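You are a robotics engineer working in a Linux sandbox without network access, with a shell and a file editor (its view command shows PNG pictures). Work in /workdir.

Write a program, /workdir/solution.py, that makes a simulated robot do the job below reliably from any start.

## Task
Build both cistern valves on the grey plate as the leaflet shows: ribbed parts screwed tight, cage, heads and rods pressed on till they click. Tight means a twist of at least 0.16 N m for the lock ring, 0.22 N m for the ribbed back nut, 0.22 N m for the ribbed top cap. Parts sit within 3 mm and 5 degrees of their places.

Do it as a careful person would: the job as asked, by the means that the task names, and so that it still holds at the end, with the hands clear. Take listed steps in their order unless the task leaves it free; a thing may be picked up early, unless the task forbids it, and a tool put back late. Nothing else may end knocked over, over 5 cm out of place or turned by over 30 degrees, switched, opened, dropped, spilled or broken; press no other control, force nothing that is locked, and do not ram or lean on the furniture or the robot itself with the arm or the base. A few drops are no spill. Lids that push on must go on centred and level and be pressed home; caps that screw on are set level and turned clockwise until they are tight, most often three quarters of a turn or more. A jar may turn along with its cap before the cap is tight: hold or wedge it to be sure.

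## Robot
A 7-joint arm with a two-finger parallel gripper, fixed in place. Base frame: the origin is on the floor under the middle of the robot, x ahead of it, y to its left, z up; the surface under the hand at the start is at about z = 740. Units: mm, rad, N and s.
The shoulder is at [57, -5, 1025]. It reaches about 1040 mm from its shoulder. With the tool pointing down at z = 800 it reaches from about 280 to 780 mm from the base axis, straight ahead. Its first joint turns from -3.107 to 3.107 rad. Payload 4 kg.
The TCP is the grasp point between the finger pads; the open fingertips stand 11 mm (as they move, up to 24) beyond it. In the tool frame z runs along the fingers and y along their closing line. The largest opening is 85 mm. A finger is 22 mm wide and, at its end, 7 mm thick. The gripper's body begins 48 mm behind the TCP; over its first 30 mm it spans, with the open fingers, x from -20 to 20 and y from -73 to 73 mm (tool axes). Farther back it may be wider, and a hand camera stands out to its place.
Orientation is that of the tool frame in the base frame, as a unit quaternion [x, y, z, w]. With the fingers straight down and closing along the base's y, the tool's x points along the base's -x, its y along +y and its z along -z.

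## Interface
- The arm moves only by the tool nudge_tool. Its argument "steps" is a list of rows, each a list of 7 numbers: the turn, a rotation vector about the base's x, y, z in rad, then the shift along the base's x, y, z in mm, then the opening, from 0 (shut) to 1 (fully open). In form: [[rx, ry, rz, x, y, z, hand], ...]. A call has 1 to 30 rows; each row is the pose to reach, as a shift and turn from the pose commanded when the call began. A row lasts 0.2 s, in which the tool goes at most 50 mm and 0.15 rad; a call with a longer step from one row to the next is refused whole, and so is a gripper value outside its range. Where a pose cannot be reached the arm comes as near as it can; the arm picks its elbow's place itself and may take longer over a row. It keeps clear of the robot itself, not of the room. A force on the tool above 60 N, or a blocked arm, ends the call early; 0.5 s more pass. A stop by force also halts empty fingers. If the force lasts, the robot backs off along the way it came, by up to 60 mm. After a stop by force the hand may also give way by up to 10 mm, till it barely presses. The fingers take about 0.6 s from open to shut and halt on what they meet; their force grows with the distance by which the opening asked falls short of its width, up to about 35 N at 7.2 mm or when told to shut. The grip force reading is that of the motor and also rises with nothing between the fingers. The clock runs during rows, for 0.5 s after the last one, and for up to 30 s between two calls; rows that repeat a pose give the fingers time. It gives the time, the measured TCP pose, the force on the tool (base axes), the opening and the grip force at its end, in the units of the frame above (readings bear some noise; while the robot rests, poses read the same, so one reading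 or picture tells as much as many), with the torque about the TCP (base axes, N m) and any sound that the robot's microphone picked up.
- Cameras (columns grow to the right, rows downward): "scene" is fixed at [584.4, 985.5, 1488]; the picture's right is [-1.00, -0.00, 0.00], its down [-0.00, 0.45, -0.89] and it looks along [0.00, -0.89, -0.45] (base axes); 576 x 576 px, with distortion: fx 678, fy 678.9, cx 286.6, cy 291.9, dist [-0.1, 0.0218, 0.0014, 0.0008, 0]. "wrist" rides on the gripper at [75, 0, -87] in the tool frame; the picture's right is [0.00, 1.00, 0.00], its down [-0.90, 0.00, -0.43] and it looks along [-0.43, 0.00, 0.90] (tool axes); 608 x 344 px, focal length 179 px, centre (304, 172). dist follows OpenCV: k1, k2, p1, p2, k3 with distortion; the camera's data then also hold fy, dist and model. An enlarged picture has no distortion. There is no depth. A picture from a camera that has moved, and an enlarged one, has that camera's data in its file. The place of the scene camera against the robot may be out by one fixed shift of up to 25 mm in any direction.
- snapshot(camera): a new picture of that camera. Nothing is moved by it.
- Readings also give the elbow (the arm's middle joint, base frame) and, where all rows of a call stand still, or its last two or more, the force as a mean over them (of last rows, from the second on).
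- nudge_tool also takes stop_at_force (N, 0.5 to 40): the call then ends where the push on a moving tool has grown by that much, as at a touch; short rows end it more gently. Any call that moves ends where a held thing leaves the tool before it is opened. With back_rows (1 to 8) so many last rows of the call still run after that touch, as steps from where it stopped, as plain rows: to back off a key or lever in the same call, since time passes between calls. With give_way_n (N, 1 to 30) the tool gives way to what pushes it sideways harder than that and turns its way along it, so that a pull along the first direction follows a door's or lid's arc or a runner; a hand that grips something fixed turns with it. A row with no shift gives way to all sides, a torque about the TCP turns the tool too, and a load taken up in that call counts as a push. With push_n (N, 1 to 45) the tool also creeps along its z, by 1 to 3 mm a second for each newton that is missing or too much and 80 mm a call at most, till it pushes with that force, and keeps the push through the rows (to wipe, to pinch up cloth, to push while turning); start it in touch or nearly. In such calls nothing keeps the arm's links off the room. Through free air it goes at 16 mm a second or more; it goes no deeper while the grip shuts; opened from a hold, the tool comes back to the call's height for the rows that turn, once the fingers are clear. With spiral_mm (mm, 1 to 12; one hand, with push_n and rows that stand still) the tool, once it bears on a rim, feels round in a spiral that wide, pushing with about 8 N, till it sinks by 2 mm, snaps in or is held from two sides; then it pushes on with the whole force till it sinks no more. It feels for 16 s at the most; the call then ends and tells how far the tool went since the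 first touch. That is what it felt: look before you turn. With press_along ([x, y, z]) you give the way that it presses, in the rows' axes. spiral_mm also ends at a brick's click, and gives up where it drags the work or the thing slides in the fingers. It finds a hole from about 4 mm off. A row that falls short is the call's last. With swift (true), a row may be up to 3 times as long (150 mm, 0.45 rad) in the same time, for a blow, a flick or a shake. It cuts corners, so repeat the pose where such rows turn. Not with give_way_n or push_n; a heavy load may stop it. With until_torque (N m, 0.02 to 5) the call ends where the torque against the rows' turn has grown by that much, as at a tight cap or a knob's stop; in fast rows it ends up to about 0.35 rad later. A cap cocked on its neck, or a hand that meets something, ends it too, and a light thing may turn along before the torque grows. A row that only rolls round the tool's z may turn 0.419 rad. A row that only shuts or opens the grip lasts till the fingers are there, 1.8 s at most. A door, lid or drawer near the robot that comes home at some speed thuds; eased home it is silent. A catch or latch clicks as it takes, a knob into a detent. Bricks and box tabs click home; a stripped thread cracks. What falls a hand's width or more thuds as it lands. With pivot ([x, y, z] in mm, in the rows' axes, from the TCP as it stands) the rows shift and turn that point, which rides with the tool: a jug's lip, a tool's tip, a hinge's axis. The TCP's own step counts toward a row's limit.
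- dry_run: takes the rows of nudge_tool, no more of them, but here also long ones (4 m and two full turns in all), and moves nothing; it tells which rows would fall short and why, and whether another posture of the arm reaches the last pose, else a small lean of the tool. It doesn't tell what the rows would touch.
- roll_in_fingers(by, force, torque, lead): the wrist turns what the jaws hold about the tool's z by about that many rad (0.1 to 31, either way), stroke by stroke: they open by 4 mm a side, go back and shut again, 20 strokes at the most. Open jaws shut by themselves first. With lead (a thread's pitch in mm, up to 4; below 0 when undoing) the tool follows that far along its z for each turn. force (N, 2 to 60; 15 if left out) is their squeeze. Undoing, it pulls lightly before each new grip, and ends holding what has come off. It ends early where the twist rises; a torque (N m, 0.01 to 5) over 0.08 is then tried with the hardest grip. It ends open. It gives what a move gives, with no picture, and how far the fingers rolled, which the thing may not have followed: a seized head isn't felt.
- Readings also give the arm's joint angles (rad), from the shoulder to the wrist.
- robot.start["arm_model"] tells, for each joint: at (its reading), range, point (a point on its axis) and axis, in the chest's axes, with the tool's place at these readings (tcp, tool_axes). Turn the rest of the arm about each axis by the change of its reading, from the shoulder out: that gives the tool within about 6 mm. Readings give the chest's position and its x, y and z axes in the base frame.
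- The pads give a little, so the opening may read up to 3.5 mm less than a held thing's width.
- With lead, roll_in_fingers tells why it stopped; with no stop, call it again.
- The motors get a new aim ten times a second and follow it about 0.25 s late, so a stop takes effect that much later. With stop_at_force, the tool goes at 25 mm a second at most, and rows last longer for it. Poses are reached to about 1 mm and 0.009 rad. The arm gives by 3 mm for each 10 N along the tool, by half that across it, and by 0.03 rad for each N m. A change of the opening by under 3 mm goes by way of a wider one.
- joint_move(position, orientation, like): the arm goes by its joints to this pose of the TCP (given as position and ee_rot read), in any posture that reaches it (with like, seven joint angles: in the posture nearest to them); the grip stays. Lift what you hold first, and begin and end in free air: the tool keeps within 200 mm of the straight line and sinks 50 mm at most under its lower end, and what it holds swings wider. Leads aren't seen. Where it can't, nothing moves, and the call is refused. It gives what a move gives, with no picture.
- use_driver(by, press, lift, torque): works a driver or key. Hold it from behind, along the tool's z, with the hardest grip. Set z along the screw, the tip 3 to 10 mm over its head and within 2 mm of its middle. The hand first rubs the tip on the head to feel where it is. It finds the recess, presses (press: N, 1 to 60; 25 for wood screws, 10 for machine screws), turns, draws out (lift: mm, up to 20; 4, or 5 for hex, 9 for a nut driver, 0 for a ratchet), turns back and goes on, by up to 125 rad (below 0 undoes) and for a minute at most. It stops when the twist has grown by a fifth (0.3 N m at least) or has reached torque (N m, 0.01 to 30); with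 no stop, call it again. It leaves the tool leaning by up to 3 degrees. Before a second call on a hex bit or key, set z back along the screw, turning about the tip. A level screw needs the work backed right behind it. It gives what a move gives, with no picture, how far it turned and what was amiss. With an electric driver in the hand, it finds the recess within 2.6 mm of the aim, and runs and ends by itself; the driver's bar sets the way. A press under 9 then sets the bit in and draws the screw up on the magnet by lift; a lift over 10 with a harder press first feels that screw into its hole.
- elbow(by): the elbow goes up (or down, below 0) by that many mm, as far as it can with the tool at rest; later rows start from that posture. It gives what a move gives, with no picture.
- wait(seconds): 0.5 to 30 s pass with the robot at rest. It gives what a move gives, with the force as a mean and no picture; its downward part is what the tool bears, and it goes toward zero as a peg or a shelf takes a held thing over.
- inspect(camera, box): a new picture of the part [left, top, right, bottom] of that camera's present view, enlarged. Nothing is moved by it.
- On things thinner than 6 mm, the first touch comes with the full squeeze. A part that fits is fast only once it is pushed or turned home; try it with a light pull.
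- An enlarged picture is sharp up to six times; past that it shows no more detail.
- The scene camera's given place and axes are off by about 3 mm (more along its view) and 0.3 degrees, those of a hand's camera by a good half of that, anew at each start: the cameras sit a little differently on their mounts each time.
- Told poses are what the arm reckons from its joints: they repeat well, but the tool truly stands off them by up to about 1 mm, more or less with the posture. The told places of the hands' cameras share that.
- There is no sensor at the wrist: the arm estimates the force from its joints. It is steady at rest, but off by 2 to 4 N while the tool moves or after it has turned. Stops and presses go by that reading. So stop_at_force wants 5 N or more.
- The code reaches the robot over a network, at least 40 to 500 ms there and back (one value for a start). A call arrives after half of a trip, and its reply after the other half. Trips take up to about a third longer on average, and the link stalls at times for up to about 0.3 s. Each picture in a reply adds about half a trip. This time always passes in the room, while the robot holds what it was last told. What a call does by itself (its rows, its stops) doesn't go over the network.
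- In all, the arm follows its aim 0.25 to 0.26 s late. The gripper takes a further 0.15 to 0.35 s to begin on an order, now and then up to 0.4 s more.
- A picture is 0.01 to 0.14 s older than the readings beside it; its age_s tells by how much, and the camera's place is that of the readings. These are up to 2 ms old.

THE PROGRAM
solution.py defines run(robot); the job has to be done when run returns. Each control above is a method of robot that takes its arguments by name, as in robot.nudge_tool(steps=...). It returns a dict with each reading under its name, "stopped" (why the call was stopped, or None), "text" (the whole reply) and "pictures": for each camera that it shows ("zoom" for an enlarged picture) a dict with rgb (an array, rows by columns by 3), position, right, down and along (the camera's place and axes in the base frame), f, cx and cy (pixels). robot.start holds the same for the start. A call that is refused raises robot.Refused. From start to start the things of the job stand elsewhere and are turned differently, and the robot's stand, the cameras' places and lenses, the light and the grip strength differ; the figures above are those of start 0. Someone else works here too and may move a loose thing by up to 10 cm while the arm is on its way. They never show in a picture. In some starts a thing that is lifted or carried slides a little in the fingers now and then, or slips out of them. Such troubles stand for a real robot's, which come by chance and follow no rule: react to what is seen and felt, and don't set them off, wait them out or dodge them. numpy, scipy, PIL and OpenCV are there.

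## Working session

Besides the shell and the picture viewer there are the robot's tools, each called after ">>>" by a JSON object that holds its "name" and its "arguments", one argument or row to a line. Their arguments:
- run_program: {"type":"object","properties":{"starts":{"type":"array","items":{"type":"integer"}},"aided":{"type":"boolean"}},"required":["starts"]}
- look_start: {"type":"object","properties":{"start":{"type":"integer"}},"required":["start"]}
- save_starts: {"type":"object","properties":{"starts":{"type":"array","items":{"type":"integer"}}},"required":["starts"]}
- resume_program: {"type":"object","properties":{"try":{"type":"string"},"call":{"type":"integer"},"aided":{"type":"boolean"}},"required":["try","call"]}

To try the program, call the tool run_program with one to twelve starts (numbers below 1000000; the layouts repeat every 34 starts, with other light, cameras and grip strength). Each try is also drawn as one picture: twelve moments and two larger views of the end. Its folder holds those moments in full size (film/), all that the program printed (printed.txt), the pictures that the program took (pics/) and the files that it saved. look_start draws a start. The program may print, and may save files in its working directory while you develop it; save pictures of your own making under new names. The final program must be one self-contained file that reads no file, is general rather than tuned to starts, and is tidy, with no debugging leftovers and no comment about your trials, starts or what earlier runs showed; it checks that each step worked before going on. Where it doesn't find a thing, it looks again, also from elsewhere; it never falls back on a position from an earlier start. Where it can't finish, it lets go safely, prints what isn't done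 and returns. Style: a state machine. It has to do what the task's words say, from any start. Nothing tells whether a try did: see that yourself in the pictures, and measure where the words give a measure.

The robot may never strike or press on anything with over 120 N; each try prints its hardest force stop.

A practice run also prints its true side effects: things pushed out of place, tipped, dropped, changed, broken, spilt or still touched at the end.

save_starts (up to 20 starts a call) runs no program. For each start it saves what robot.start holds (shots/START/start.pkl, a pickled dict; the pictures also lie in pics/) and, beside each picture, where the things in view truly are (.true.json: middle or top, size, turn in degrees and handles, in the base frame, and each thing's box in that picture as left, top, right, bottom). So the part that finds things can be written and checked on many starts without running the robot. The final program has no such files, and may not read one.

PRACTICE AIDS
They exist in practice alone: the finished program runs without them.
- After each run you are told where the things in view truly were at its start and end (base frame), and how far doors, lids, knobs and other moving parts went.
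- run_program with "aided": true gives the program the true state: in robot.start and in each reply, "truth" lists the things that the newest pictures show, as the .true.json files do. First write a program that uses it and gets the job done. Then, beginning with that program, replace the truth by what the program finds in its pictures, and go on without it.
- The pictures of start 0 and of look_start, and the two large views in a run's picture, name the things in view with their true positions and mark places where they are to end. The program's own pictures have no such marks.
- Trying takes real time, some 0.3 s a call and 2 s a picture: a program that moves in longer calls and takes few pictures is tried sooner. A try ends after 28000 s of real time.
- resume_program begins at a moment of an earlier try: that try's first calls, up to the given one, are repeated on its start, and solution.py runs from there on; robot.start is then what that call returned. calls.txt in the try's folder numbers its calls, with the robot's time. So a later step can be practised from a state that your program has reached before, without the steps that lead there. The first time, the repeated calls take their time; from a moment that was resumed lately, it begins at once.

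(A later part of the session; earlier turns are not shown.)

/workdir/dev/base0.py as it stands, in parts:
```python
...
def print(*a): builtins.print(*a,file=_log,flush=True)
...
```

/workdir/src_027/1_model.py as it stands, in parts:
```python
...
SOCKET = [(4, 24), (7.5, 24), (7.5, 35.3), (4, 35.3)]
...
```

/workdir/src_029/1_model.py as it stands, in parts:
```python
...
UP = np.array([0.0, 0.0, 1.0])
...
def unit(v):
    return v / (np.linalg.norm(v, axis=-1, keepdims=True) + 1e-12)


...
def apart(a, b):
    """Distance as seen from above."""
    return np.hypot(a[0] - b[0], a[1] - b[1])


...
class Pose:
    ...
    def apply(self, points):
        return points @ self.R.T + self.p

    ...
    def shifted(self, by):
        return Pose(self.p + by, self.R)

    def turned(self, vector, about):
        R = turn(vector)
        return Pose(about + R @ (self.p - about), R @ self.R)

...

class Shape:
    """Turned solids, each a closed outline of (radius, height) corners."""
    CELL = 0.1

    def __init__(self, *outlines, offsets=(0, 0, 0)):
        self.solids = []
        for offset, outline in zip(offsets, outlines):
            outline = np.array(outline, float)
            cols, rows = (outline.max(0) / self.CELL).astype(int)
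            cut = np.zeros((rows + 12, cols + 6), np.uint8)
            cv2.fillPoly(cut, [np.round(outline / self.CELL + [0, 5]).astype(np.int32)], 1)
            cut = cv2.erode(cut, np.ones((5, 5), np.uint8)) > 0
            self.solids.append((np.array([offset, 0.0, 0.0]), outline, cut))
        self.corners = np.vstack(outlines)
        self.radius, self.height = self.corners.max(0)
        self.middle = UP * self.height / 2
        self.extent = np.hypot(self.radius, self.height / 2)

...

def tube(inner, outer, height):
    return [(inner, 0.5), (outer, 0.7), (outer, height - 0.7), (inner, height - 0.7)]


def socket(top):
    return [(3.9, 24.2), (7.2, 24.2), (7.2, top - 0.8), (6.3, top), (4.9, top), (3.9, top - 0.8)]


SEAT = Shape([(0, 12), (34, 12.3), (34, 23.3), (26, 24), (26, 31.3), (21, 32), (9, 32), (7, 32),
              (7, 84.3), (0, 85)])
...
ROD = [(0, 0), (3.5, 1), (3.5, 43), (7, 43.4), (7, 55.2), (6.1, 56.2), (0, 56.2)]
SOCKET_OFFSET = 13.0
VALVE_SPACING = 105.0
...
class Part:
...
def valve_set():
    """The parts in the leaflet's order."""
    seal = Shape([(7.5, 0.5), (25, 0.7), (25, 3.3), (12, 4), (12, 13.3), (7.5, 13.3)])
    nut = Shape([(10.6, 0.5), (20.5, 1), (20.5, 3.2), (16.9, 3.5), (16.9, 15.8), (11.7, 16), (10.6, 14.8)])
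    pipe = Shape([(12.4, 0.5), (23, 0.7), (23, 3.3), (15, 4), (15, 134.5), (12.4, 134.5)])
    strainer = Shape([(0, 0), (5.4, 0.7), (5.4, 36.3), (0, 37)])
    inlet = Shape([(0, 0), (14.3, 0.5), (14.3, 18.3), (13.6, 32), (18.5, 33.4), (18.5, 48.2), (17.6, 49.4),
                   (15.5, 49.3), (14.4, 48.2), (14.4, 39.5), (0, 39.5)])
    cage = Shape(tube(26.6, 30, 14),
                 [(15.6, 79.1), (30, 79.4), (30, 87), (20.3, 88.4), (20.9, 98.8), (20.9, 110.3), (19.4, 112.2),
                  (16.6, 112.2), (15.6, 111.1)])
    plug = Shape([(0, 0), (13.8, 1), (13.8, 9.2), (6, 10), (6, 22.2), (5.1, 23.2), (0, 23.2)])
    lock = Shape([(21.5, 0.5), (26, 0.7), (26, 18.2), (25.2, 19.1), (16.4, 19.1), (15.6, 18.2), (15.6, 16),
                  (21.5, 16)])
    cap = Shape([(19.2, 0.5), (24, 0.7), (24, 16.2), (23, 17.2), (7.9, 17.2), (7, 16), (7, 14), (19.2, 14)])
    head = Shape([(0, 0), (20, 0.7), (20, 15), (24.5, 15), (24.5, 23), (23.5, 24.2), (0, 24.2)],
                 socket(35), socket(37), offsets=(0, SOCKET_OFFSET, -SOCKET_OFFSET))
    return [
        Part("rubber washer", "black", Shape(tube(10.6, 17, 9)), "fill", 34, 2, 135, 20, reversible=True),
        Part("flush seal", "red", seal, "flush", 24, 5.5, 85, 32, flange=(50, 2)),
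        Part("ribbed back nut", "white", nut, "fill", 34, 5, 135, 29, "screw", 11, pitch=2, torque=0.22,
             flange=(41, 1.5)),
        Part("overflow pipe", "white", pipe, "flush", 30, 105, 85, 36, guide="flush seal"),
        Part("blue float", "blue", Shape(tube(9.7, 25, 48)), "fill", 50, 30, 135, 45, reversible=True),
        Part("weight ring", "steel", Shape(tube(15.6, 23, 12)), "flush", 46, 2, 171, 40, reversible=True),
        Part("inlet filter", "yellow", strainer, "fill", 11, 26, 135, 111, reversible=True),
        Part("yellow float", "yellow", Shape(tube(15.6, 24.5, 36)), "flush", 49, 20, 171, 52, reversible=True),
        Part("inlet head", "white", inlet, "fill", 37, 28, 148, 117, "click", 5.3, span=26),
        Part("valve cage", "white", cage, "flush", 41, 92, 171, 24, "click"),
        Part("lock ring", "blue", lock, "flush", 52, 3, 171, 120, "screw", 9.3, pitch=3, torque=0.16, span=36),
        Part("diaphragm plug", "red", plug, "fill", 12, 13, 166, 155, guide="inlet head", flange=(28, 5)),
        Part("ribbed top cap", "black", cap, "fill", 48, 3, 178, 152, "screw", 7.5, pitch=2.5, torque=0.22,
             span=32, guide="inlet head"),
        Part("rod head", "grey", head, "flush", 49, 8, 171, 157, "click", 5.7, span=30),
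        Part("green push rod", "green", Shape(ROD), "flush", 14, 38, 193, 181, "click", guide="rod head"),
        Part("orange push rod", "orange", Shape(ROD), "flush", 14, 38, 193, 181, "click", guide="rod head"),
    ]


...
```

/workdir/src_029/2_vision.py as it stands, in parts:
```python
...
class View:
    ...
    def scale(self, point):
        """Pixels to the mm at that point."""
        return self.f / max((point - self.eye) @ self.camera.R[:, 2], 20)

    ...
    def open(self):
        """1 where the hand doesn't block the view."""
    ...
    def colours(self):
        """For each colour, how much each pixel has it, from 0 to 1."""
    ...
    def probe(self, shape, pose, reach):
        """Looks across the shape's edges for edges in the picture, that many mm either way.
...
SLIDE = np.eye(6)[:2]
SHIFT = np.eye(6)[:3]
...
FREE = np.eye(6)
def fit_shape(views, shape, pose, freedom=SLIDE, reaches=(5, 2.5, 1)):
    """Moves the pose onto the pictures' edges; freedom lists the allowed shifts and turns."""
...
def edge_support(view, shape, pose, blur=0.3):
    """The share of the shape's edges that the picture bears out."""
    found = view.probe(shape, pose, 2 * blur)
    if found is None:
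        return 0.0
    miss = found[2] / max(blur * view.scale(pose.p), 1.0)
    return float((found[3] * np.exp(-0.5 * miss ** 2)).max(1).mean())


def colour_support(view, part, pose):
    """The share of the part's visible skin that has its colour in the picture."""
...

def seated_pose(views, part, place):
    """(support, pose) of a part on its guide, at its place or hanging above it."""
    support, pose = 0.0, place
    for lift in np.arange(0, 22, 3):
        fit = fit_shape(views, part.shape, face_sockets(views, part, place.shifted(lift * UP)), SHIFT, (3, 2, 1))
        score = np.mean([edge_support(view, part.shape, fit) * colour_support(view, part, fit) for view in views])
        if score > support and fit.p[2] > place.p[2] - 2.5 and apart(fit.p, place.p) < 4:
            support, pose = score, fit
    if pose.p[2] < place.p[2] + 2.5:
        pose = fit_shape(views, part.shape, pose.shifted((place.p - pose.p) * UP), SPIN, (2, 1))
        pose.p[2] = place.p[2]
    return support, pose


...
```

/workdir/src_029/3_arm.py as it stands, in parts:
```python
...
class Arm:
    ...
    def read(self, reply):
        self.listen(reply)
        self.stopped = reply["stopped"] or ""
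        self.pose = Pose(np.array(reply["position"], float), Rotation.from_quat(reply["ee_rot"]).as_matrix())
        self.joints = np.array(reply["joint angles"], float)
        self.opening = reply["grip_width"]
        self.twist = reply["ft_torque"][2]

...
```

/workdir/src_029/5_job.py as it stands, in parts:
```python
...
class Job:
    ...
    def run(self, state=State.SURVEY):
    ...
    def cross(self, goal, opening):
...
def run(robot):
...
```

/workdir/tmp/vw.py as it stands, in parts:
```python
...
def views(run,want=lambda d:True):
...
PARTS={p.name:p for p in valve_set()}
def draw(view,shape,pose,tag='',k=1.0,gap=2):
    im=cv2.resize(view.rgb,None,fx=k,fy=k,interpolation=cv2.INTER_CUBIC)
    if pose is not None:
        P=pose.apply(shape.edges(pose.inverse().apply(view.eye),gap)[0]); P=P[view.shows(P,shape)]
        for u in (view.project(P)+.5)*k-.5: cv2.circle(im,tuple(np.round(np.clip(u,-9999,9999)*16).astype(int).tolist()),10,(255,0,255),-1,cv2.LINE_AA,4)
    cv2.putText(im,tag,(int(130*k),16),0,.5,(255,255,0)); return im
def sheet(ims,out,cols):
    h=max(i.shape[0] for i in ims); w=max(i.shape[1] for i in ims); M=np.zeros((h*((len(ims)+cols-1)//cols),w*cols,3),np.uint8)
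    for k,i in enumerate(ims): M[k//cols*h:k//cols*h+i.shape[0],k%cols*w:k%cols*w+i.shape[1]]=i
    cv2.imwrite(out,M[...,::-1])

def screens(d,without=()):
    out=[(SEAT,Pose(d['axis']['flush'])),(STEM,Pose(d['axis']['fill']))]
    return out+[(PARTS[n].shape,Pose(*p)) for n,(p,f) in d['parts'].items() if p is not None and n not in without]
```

View /workdir/tmp/m.png

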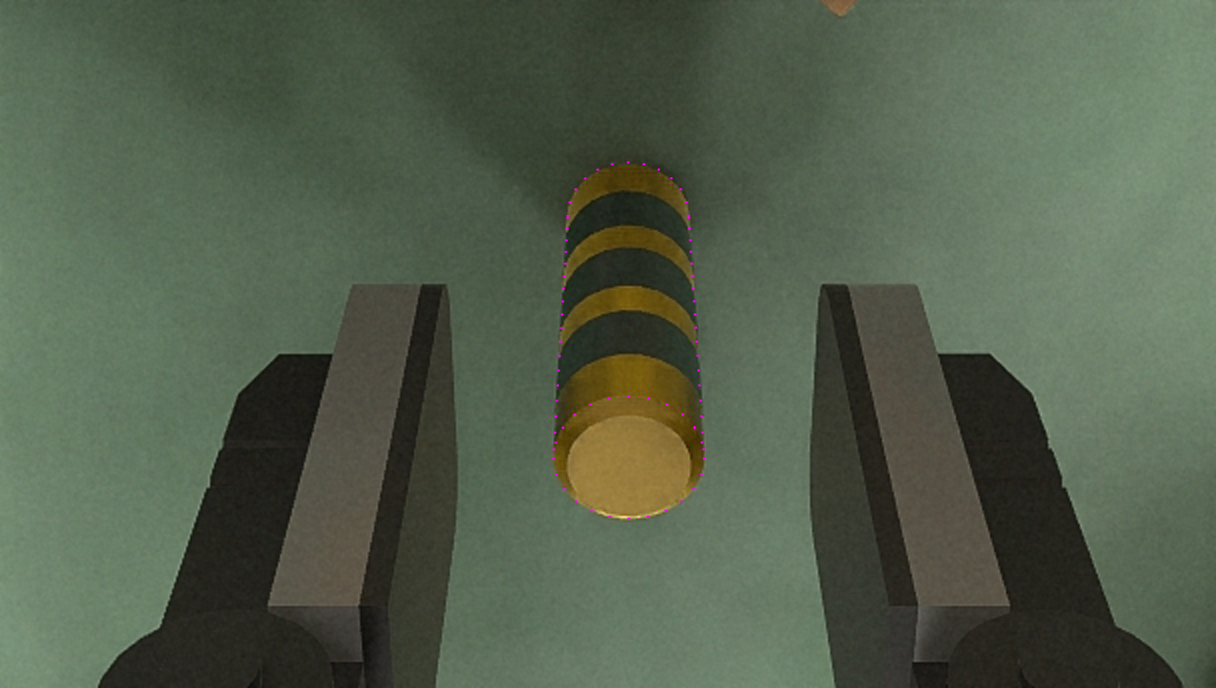

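```bash
cd /workdir && python3 - <<'E'
import re
p='src/1_model.py'; s=open(p).read()
s=s.replace('''def socket(top):
    return [(3.9, 24.2), (7.2, 24.2), (7.2, top - 0.8), (6.3, top), (4.9, top), (3.9, top - 0.8)]


''','')
s=s.replace("SOCKET_OFFSET = 13.0","SOCKET = [(4, 24), (7.5, 24), (7.5, 35), (6.5, 36), (5, 36), (4, 35)]\nSOCKET_OFFSET = 14.0")
s=s.replace('''(24.5, 15), (24.5, 23), (23.5, 24.2), (0, 24.2)],
                 socket(35), socket(37), offsets''','''(24.6, 15), (24.6, 23), (23.6, 24), (0, 24)],
                 SOCKET, SOCKET, offsets''')
s=s.replace('''    strainer = Shape([(0, 0), (5.4, 0.7), (5.4, 36.3), (0, 37)])
''','''    bands = [(5.4, height) for height in (1.2, 6.1, 11.7, 15.7, 21.3, 25.3, 30.9, 35.8)]
    strainer = Shape([(0, 0), (4.4, 0), *bands, (4.4, 37), (0, 37)])
''')
open(p,'w').write(s)
p='src/2_vision.py'; s=open(p).read()
s=s.replace('''def seated_pose(''','''def held_pose(view, part, guess):
    """(support, pose) of a held part, which may have slid or, if it is tall, swung between the pads."""
    shape, freedom = part.shape, FREE[[0, 1, 2, 5]] if part.name == "rod head" else SHIFT
    if shape.height > 45:
        freedom = np.vstack([freedom, np.r_[0, 0, 0, view.tool.R[:, 1]]])
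    fits = []
    for drop in np.arange(-5, 26, 2.5):
        pose = fit_shape([view], shape, guess.shifted(-drop * UP), SLIDE, (4, 2))
        pose = fit_shape([view], shape, pose, freedom, (3, 2, 1, 1))
        support = edge_support(view, shape, pose) * colour_support(view, part, pose)
        fits.append((support * (0.8 + 0.2 * np.exp(-np.linalg.norm(pose.p - guess.p) / 4)), pose))
    return max(fits, key=lambda fit: fit[0])


def seated_pose(''')
open(p,'w').write(s)
E
cd tmp && cat > hf2.py <<'E'
from vw import *
import multiprocessing as mp
def one(run):
    out=[]; rng=np.random.default_rng(int(run[9:]))
    for d in views(run,lambda d:d['tag']=='held' and (len(sys.argv)<2 or d['name'] in sys.argv[1:])):
        v,part=d['view'],PARTS[d['name']]; v.screens=screens(d,[d['name']])
        guess=v.tool@Pose(*d['held']); t=d['truth'][d['name']]
        ax=np.column_stack([np.cross(UP,v.tool.R[:,1]),v.tool.R[:,1],UP])
        row=[]; t0=time.time()
        for k in range(2):
            g=guess if k==0 else guess.shifted(ax@[rng.uniform(-1.5,1.5),0,rng.uniform(2,min(part.shape.height-part.tips,18))]).turned(rng.uniform(-.04,.04)*ax[:,1]*(part.shape.height>45),v.tool.p)
            s,P=held_pose(v,part,g)
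            row.append([*((P.apply(part.shape.middle)-t['centre'])@ax),np.degrees(np.arcsin(P.R[:,2]@ax[:,0])),s])
        out.append((run,d['n'],d['tag'],d['name'],t['tilt'],np.array(row),(time.time()-t0)/2))
        d['view']=None
    return out
if __name__=='__main__':
    runs=[f'029_start{s}' for s in (1,2,3,7,8,9,10,11,13,18)]
    R=sum(mp.Pool(2).map(one,runs),[])
    bad=lambda r:r[0]=='029_start2' and 320<r[1]<380
    for n in PARTS:
        a=np.array([r[5] for r in R if r[3]==n and not bad(r)])
        if len(a): print('%-16s'%n,' | '.join(' '.join('%4.1f±%.1f'%(a[:,k,j].mean(),a[:,k,j].std()) for j in (0,1,2,3))+' %.2f min %.2f'%(a[:,k,4].mean(),a[:,k,4].min()) for k in (0,1)))
    for r in R:
        if bad(r): print(r[1],r[4],r[5][0])
    print(np.mean([r[6] for r in R]))
E
OMP_NUM_THREADS=1 python3 hf2.py
```

```text
rubber washer    -0.5±0.6  0.3±0.5 -0.8±0.4 -0.0±0.1 0.50 min 0.41 | -0.5±0.6  0.3±0.5 -0.8±0.4 -0.0±0.1 0.46 min 0.38
flush seal       -0.5±0.6  0.2±0.5 -0.7±0.9 -0.1±0.1 0.46 min 0.37 | -0.5±0.6  0.2±0.5 -0.7±0.9 -0.1±0.1 0.42 min 0.36
ribbed back nut  -0.1±0.9  0.1±0.5  0.4±0.8  0.0±0.2 0.32 min 0.24 | -0.1±0.9  0.1±0.5  0.4±0.8  0.0±0.2 0.29 min 0.21
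overflow pipe     0.2±0.5  0.1±0.3 -1.9±6.3  0.1±0.3 0.42 min 0.21 |  0.2±0.5  0.1±0.3 -1.6±5.2  0.1±0.2 0.36 min 0.19
blue float       -0.6±0.5  0.3±0.5 -1.0±0.3 -0.9±1.0 0.37 min 0.22 | -0.6±0.5  0.3±0.5 -1.0±0.3 -0.9±1.0 0.31 min 0.19
weight ring      -0.3±0.4  0.0±0.5 -0.5±0.4 -0.0±0.1 0.47 min 0.39 | -0.3±0.4  0.0±0.5 -0.5±0.4 -0.0±0.1 0.41 min 0.35
inlet filter      0.5±0.3  0.1±0.4  1.1±0.5  0.0±0.1 0.26 min 0.21 |  0.5±0.3  0.1±0.4  1.1±0.5  0.0±0.1 0.23 min 0.19
yellow float     -0.1±0.6  0.2±0.4 -0.6±0.3  0.1±0.2 0.55 min 0.46 | -0.1±0.6  0.2±0.4 -0.6±0.3  0.1±0.2 0.47 min 0.40
inlet head       -0.1±0.5  0.2±0.5  0.3±0.4 -0.2±0.2 0.37 min 0.26 | -0.1±0.5  0.2±0.5  0.3±0.4 -0.2±0.2 0.31 min 0.24
valve cage       -0.3±0.4  0.1±0.4 -0.1±0.2 -0.0±0.1 0.20 min 0.13 | -0.3±0.4  0.1±0.4 -0.1±0.2 -0.0±0.1 0.17 min 0.11
lock ring         0.2±0.8  0.3±0.6  0.5±0.7  0.0±0.1 0.45 min 0.31 |  0.2±0.8  0.3±0.6  0.5±0.7  0.0±0.1 0.40 min 0.29
diaphragm plug   -0.6±0.5  0.1±0.3 -0.6±0.3  0.0±0.1 0.55 min 0.44 | -0.6±0.5  0.1±0.3 -0.6±0.3  0.0±0.1 0.48 min 0.38
ribbed top cap   -0.3±0.6  0.3±0.6 -0.2±0.5  0.0±0.2 0.37 min 0.25 | -0.3±0.6  0.3±0.6 -0.2±0.5  0.0±0.2 0.33 min 0.21
rod head         -0.5±0.5 -0.3±0.5 -0.2±0.3 -0.0±0.2 0.38 min 0.20 | -0.5±0.5 -0.3±0.5 -0.2±0.3 -0.0±0.2 0.33 min 0.17
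green push rod   -0.4±0.5  0.1±0.4 -0.4±0.6 -0.0±0.2 0.29 min 0.11 | -0.5±0.5  0.1±0.4 -1.3±2.6  0.7±2.2 0.25 min 0.10
orange push rod  -0.5±0.7  0.5±0.4 -0.3±0.5 -0.1±0.2 0.49 min 0.41 | -0.5±0.7  0.5±0.4 -0.3±0.5 -0.1±0.2 0.41 min 0.34
326 1 [0.73 1.04 0.62 0.35 0.32]
332 1 [ 0.07  1.51  0.09 -0.69  0.31]
338 2 [ 0.57  0.73 -0.31 -1.88  0.3 ]
345 4 [ 0.56  0.37  0.37 -4.12  0.29]
351 4 [ 0.13  0.8   1.1  -3.92  0.27]
357 5 [ 0.42  0.71  0.39 -5.13  0.31]
363 5 [ 0.67  1.59  0.76 -5.45  0.29]
369 7 [ 0.23  1.59  0.44 -7.42  0.29]
0.8363121575702822
```

```bash
cd /workdir/tmp && cat > hf3.py <<'E'
from vw import *
ims=[]
for s in (1,2,3,7,8,9,10,11,13,18):
    for d in views(f'029_start{s}',lambda d:d['tag']=='held' and d['name'] in ('overflow pipe','green push rod') and not(s==2 and 320<d['n']<380)):
        v,part=d['view'],PARTS[d['name']]; v.screens=screens(d,[d['name']]); guess=v.tool@Pose(*d['held'])
        sc,P=held_pose(v,part,guess)
        A=fit_shape([v],part.shape,guess)
        if sc<.22: 
            print(s,d['name'],[(round(edge_support(v,part.shape,X),2),round(colour_support(v,part,X),2)) for X in (A,P)])
            ims+=[draw(v,part.shape,P)[:,150:-150],np.dstack([(v.colours[part.colour]*255).astype(np.uint8)]*3)[:,150:-150]]
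sheet(ims,'m.png',6)
E
OMP_NUM_THREADS=1 python3 hf3.py
```

```text
9 overflow pipe [(0.43, np.float64(0.48)), (0.35, np.float64(0.75))]
11 green push rod [(0.49, np.float64(0.23)), (0.51, np.float64(0.23))]
```

View /workdir/tmp/m.png

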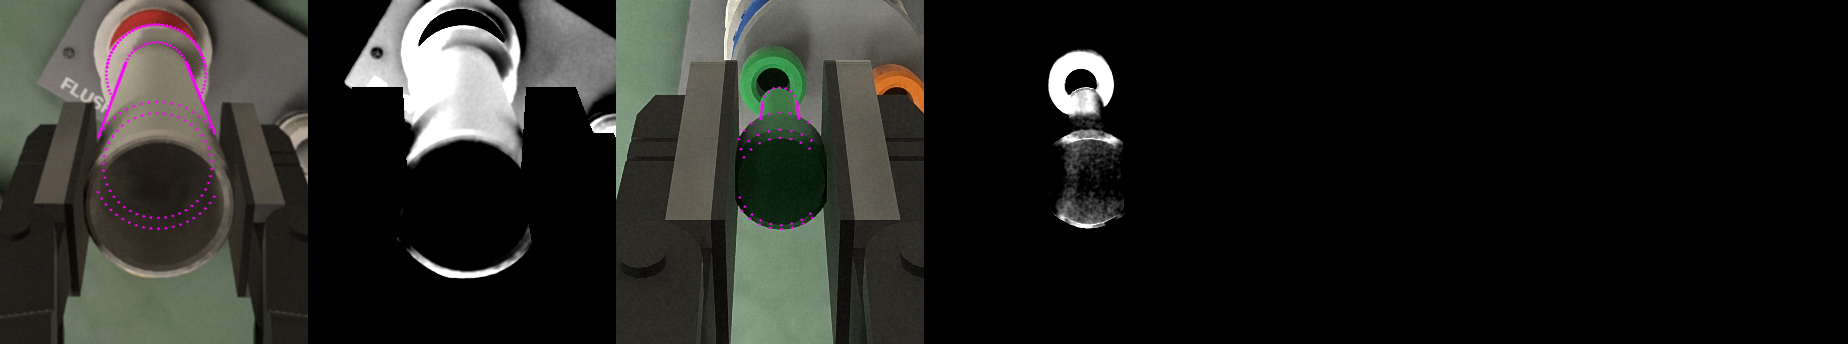

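```bash
cd /workdir && python3 - <<'E'
p='src/2_vision.py'; s=open(p).read()
s=s.replace('''        support = edge_support(view, shape, pose) * colour_support(view, part, pose)
        fits.append((support * (0.8 + 0.2 * np.exp(-np.linalg.norm(pose.p - guess.p) / 4)), pose))
''','''        trust = 0.88 + 0.12 * np.exp(-np.linalg.norm(pose.p - guess.p) / 4)
        fits.append((trust * edge_support(view, shape, pose), pose))
''')
s=s.replace('''    miss = found[2] / max(blur * view.scale(pose.p), 1.0)
    return float((found[3] * np.exp(-0.5 * miss ** 2)).max(1).mean())
''','''    _, slope, offsets, strengths = found
    miss = offsets / max(blur * view.scale(pose.p), 1.0)
    return float(np.average((strengths * np.exp(-0.5 * miss ** 2)).max(1), weights=(slope ** 2).sum(1)))
''')
s=s.replace('"""The share of the shape\'s edges that the picture bears out."""','"""The share of the shape\'s edges that the picture bears out. Near ones count most."""')
open(p,'w').write(s)
E
cd tmp; OMP_NUM_THREADS=1 python3 hf2.py
```

```text
rubber washer    -0.5±0.6  0.3±0.5 -0.8±0.4 -0.0±0.1 0.52 min 0.43 | -0.5±0.6  0.3±0.5 -0.8±0.4 -0.0±0.1 0.50 min 0.42
flush seal       -0.5±0.6  0.2±0.5 -0.7±0.9 -0.1±0.1 0.49 min 0.39 | -0.5±0.6  0.2±0.5 -0.7±0.9 -0.1±0.1 0.46 min 0.39
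ribbed back nut  -0.1±0.9  0.1±0.5  0.4±0.9  0.0±0.2 0.49 min 0.44 | -0.3±1.0  0.1±0.5  0.2±0.9  0.0±0.2 0.47 min 0.40
overflow pipe     0.3±0.5  0.1±0.3  0.1±0.4  0.0±0.1 0.53 min 0.42 |  0.3±0.5  0.1±0.3  0.1±0.4  0.0±0.1 0.49 min 0.37
blue float       -0.6±0.5  0.3±0.5 -1.0±0.3 -0.9±1.0 0.57 min 0.44 | -0.6±0.5  0.3±0.5 -1.0±0.3 -0.9±1.0 0.52 min 0.40
weight ring      -0.3±0.4  0.0±0.5 -0.5±0.4 -0.0±0.1 0.60 min 0.53 | -0.3±0.4  0.0±0.5 -0.5±0.4 -0.0±0.1 0.56 min 0.50
inlet filter      0.5±0.3  0.1±0.4  1.1±0.5  0.0±0.1 0.62 min 0.53 |  0.5±0.3  0.1±0.4  1.1±0.5  0.0±0.1 0.59 min 0.49
yellow float     -0.1±0.6  0.2±0.4 -0.6±0.3  0.1±0.2 0.65 min 0.56 | -0.1±0.6  0.2±0.4 -0.6±0.3  0.1±0.2 0.60 min 0.52
inlet head       -0.1±0.5  0.2±0.5  0.3±0.4 -0.2±0.2 0.50 min 0.44 | -0.1±0.5  0.2±0.5  0.3±0.4 -0.2±0.2 0.46 min 0.40
valve cage       -0.3±0.4  0.1±0.4 -0.1±0.2 -0.0±0.1 0.47 min 0.37 | -0.3±0.4  0.1±0.4 -0.1±0.2 -0.0±0.1 0.42 min 0.33
lock ring         0.2±0.8  0.3±0.6  0.5±0.7  0.0±0.1 0.54 min 0.41 |  0.2±0.8  0.3±0.6  0.5±0.7  0.0±0.1 0.51 min 0.40
diaphragm plug   -0.6±0.5  0.1±0.3 -0.6±0.3  0.0±0.1 0.59 min 0.48 | -0.6±0.5  0.1±0.3 -0.6±0.3  0.0±0.1 0.55 min 0.44
ribbed top cap   -0.3±0.6  0.3±0.6 -0.2±0.5  0.0±0.2 0.62 min 0.51 | -0.3±0.6  0.3±0.6 -0.2±0.5  0.0±0.2 0.57 min 0.46
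rod head         -0.5±0.5 -0.3±0.5 -0.2±0.3 -0.0±0.2 0.53 min 0.46 | -0.5±0.5 -0.3±0.5 -0.2±0.3 -0.0±0.2 0.48 min 0.42
green push rod   -0.4±0.5  0.1±0.4 -0.4±0.5 -0.0±0.2 0.59 min 0.45 | -0.4±0.5  0.1±0.4 -0.4±0.6 -0.0±0.2 0.54 min 0.41
orange push rod  -0.5±0.7  0.5±0.4 -0.3±0.5 -0.1±0.2 0.61 min 0.54 | -0.5±0.7  0.5±0.4 -0.3±0.5 -0.1±0.2 0.55 min 0.48
326 1 [0.73 1.04 0.61 0.35 0.48]
332 1 [ 0.07  1.51  0.09 -0.69  0.48]
338 2 [ 0.57  0.73 -0.31 -1.88  0.47]
345 4 [ 0.56  0.37  0.35 -4.12  0.45]
351 4 [ 0.13  0.8   1.1  -3.92  0.42]
357 5 [ 0.42  0.71  0.39 -5.13  0.49]
363 5 [ 0.67  1.59  0.76 -5.45  0.46]
369 7 [ 0.23  1.59  0.44 -7.42  0.45]
0.7234072678350989
```

```bash
cd /workdir && sed -i 's/if shape.height > 45:/if shape.height > 49:/' src/2_vision.py && cd tmp && python3 - <<'E'
from vw import *
ims=[]
for n in ('rubber washer','flush seal','blue float','weight ring','yellow float','lock ring','ribbed back nut','diaphragm plug'):
    d=views('029_start3',lambda d:d['name']==n and d['tag']=='held')[0]
    v=d['view']; v.screens=screens(d,[n]); P=held_pose(v,PARTS[n],d['pose'])[1]
    v.rgb=(255*(v.rgb/255)**.6).astype(np.uint8)
    ims.append(draw(v,PARTS[n].shape,P,k=1.5,gap=4)[40:-20,230:-230])
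sheet(ims,'m.png',4)
E
```

```text
(no output)
```

View /workdir/tmp/m.png

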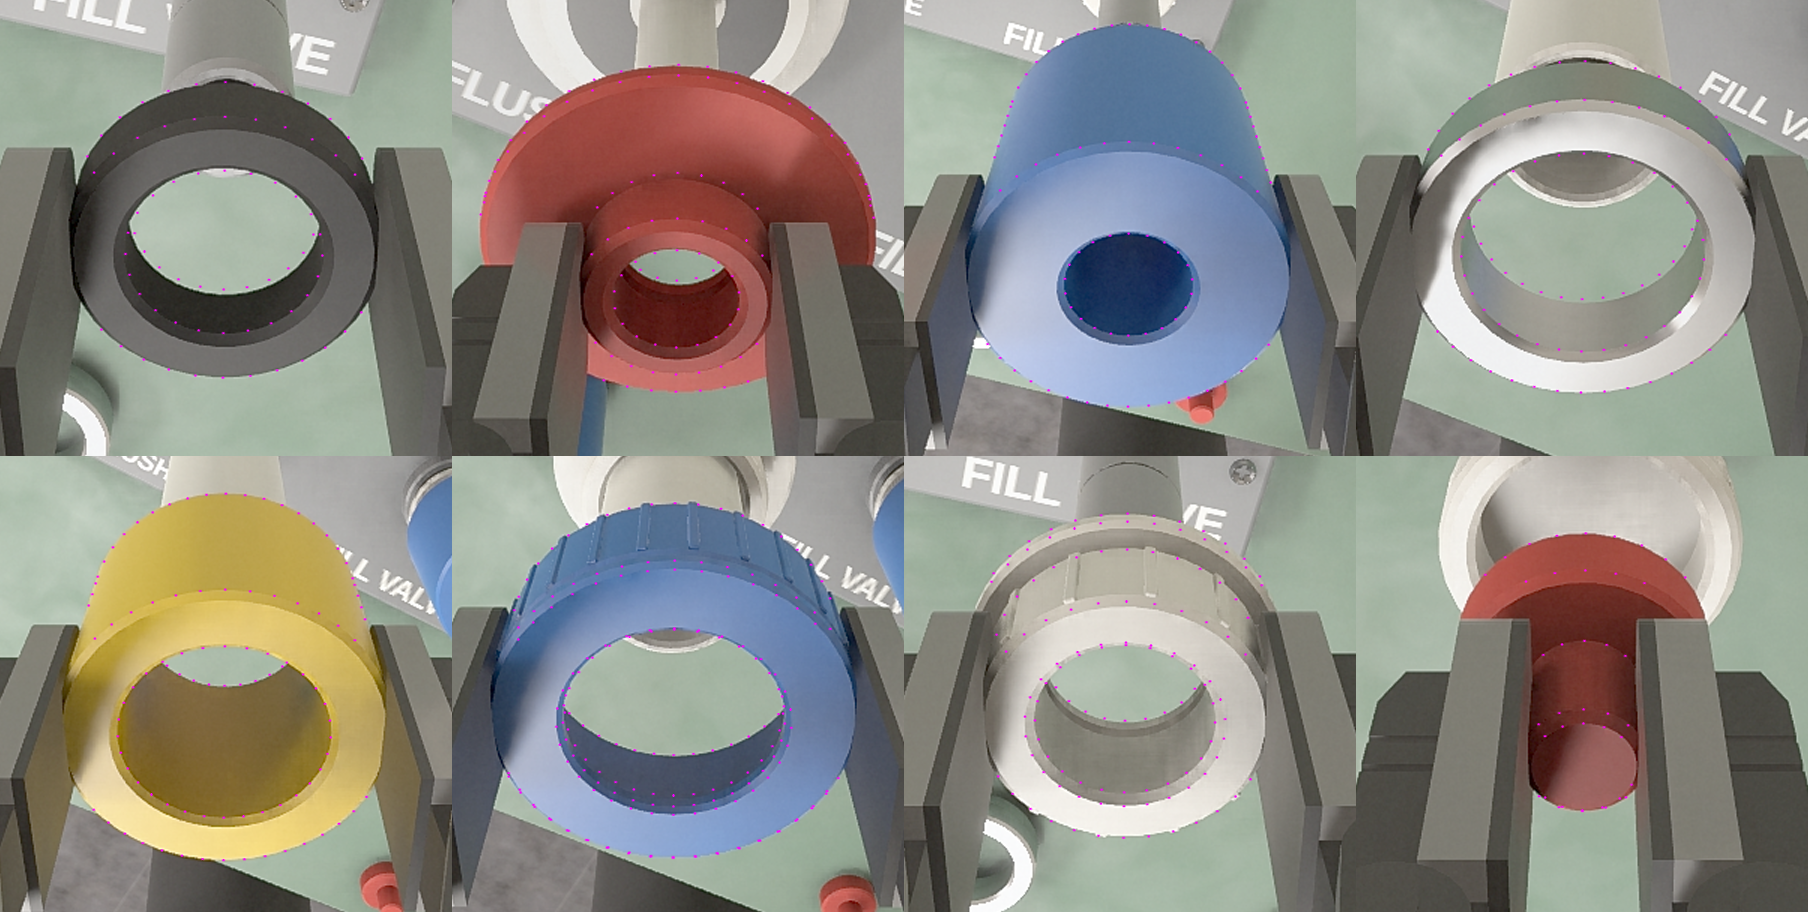

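```bash
cd /workdir/tmp && cat > sh2.py <<'E'
from vw import *
import multiprocessing as mp
def bevelled(*corners,c=1.0):
    outline=[]; corners=np.array(corners,float)
    for before,corner,after in zip(np.roll(corners,1,0),corners,np.roll(corners,-1,0)):
        a,b=unit(before-corner),unit(after-corner)
        outline+=[corner+c*a,corner+c*b] if corner[0] and a[1]*b[0]-a[0]*b[1]>0.7 else [corner]
    return outline
T=lambda i,o,h:[[(i,0),(o,0),(o,h),(i,h)]]
F=lambda i,f,fh,o,h:[[(i,0),(f,0),(f,fh),(o,fh),(o,h),(i,h)]]
M={'rubber washer':(T,[10.6,17,9]),'blue float':(T,[9.7,25,48]),'weight ring':(T,[15.6,23,12]),'yellow float':(T,[15.6,24.5,36]),
'flush seal':(F,[7.6,25,4,12,14]),'ribbed back nut':(F,[9.8,20.5,4,17,16]),'overflow pipe':(F,[12.5,23,4,15,135]),
'diaphragm plug':(lambda f,fh,o,h:F(0,f,fh,o,h),[13.8,10,6,23]),'green push rod':(lambda f,fh,o,h:F(0,f,fh,o,h),[3.5,42.5,7,56]),
'lock ring':(lambda o,h,i,t:[[(21.5,0),(o,0),(o,h),(i,h),(i,t),(21.5,t)]],[26,19,15.6,15]),
'ribbed top cap':(lambda o,h,i,t:[[(19.2,0),(o,0),(o,h),(i,h),(i,t),(19.2,t)]],[24,17,6.8,13]),
'inlet head':(lambda a,z,o,h,i,d:[[(0,0),(a,0),(a,z),(o,z),(o,h),(i,h),(i,d),(0,d)]],[14,32.5,18.5,49,14.4,39.5]),
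}
def work(name):
    G=[]
    for s in (1,3,8,9,13):
        D=views(f'029_start{s}',lambda d:d['tag'] in('check','loose') and d['name']==name)
        for tag in('loose','check'):
            g=[d for d in D if d['tag']==tag][-2:]
            if len(g)==2 and not(tag=='check' and name in('ribbed top cap',)):
                for d in g: d['view'].screens=[x for x in screens(d,[name]) if apart(x[1].p,d['pose'].p)<20]
                G.append([[d['view'] for d in g],g[-1]['pose']])
    f,x=M[name]; x=np.array(x+[1.0],float)
    mk=lambda x:Shape(*[bevelled(*o,c=x[-1]) for o in f(*x[:-1])])
    def score(sh):
        t=0
        for vs,pose in G:
            for v in vs:
                q=v.probe(sh,pose,0.6)
                if q: t+=(q[3]*np.exp(-.5*(q[2]/max(.25*v.scale(pose.p),1))**2)).max(1).mean()
        return t/len(G)/2
    old=score(PARTS[name].shape)
    for step in (.5,.25,.25,.1):
        sh=mk(x)
        for g in G: g[1]=fit_shape(g[0],sh,g[1],SLIDE,(1.5,1))
        best=score(sh)
        for i in range(len(x)):
            for d in (1,-1):
                while True:
                    y=x.copy(); y[i]+=d*step*(.5 if i==len(x)-1 else 1); s=score(mk(y))
                    if s<=best or y[-1]<.6: break
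                    best,x=s,y
    print(name,x,'%.2f -> %.2f'%(old,best),flush=True)
if __name__=='__main__': mp.Pool(2).map(work,sys.argv[1:] or list(M),1)
E
OMP_NUM_THREADS=1 timeout 570 python3 sh2.py
```

```text
rubber washer [10.75 17.    9.    1.  ] 0.59 -> 0.63
blue float [ 9.7  25.   48.25  1.  ] 0.63 -> 0.64
weight ring [15.6 23.  12.1  1. ] 0.56 -> 0.64
yellow float [15.6  24.5  36.25  1.  ] 0.68 -> 0.65
flush seal [ 7.5  25.    4.1  11.75 14.1   1.  ] 0.56 -> 0.59
ribbed back nut [ 9.5  20.6   3.25 17.5  16.55  1.  ] 0.49 -> 0.51
diaphragm plug [13.8  10.25  6.   23.35  1.  ] 0.60 -> 0.59
green push rod [ 3.4 42.   7.  56.1  1. ] 0.61 -> 0.62
overflow pipe [ 12.4   23.25   3.    15.   135.25   0.75] 0.68 -> 0.61
ribbed top cap [24.   17.1   6.9  13.15  1.  ] 0.65 -> 0.67
lock ring [26.   19.5  15.6  17.75  0.75] 0.52 -> 0.57
inlet head [14.6  33.1  18.6  49.35 14.4  39.25  1.05] 0.48 -> 0.52
```

```bash
cd /workdir && python3 - <<'E'
p='src/1_model.py'; s=open(p).read()
s=s.replace('''class Shape:
    """Turned solids, each a closed outline of (radius, height) corners."""''','''def bevelled(corners):
    """The anticlockwise outline with its outer corners cut off, as on the moulded parts."""
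    outline, corners = [], np.array(corners, float)
    for before, corner, after in zip(np.roll(corners, 1, 0), corners, np.roll(corners, -1, 0)):
        sides = np.array([before, after]) - corner
        cut = min(1.0, 0.3 * np.linalg.norm(sides, axis=1).min())
        outline.extend(corner + cut * unit(sides) if corner[0] and np.linalg.det(sides) < -0.1 else [corner])
    return np.array(outline)


class Shape:
    """Turned solids, each a closed outline of (radius, height) corners."""''')
s=s.replace('''        for offset, outline in zip(offsets, outlines):
            outline = np.array(outline, float)
''','''        outlines = [bevelled(corners) for corners in outlines]
        for offset, outline in zip(offsets, outlines):
''')
a=s.index('def tube('); b=s.index('SOCKET_OFFSET =')
s=s[:a]+'''def tube(inner, outer, height, base=0):
    return [(inner, base), (outer, base), (outer, height), (inner, height)]


def stepped(inner, lower, step, upper, height):
    return [(inner, 0), (lower, 0), (lower, step), (upper, step), (upper, height), (inner, height)]


def cup(inner, outer, roof, hole, height):
    return [(inner, 0), (outer, 0), (outer, height), (hole, height), (hole, roof), (inner, roof)]


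SEAT = Shape([(0, 12), (34, 12), (34, 24), (26, 24), (26, 32), (21, 32), (9, 32), (7, 32), (7, 85), (0, 85)])
STEM = Shape([(0, 12), (20, 12), (20, 20), (9, 20), (9, 111), (9, 135), (6, 135), (6, 111), (0, 111)])
'''+s[b:]
a=s.index('    seal = Shape('); b=s.index('    return [\n        Part("rubber washer"')
s=s[:a]+'''    seal = Shape(stepped(7.5, 25, 4, 11.8, 14))
    nut = Shape(stepped(9.5, 20.6, 3.2, 17.5, 16.5))
    pipe = Shape(stepped(12.4, 23.2, 3.5, 15, 135.1))
    strainer = Shape([(0, 0), *[(5.4, band) for band in (0, 6.1, 11.7, 15.7, 21.3, 25.3, 30.9, 37)], (0, 37)])
    inlet = Shape([(0, 0), (14.6, 0), (14.6, 33), (18.6, 33), (18.6, 49.3), (14.4, 49.3), (14.4, 39.3), (0, 39.3)])
    cage = Shape(tube(26.6, 30, 14), [(15.6, 79), (30, 79), (30, 88), (20.9, 88), (20.9, 112), (15.6, 112)])
    plug = Shape(stepped(0, 13.8, 10.2, 6, 23.3))
    lock = Shape(cup(21.5, 26, 17, 15.6, 19.5))
    cap = Shape(cup(19.2, 24, 13.2, 6.9, 17))
    head = Shape(stepped(0, 20, 14.5, 24.6, 24), *[tube(4, 7.5, 36, 24)] * 2,
                 offsets=(0, SOCKET_OFFSET, -SOCKET_OFFSET))
    rod = stepped(0, 3.4, 42, 7, 56)
'''+s[b:]
s=s.replace('Shape(ROD)','Shape(rod)').replace('tube(10.6, 17, 9)','tube(10.7, 17, 9)').replace('tube(9.7, 25, 48)','tube(9.7, 25, 48.1)').replace('tube(15.6, 24.5, 36)','tube(15.6, 24.5, 36.1)')
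open(p,'w').write(s)
E
cd tmp; python3 - <<'E'
from vw import *
ims=[]
D=views('029_start3',lambda d:d['tag']=='cal')
for d in (D[0],D[1],D[5]):
    v=d['view']; v.rgb=(255*(v.rgb/255)**.7).astype(np.uint8); ims.append(draw(v,{'seat':SEAT,'stem':STEM}[d['name']],d['pose'],k=1.7,gap=4)[:,260:-260])
for n,tag in (('valve cage','held'),('valve cage','loose'),('overflow pipe','loose')):
    d=views('029_start3',lambda d:d['name']==n and d['tag']==tag)[0]; v=d['view']
    ims.append(draw(v,PARTS[n].shape,d['pose'],k=1.7,gap=4)[:,260:-260])
sheet(ims,'m.png',3)
E
```

```text
(no output)
```

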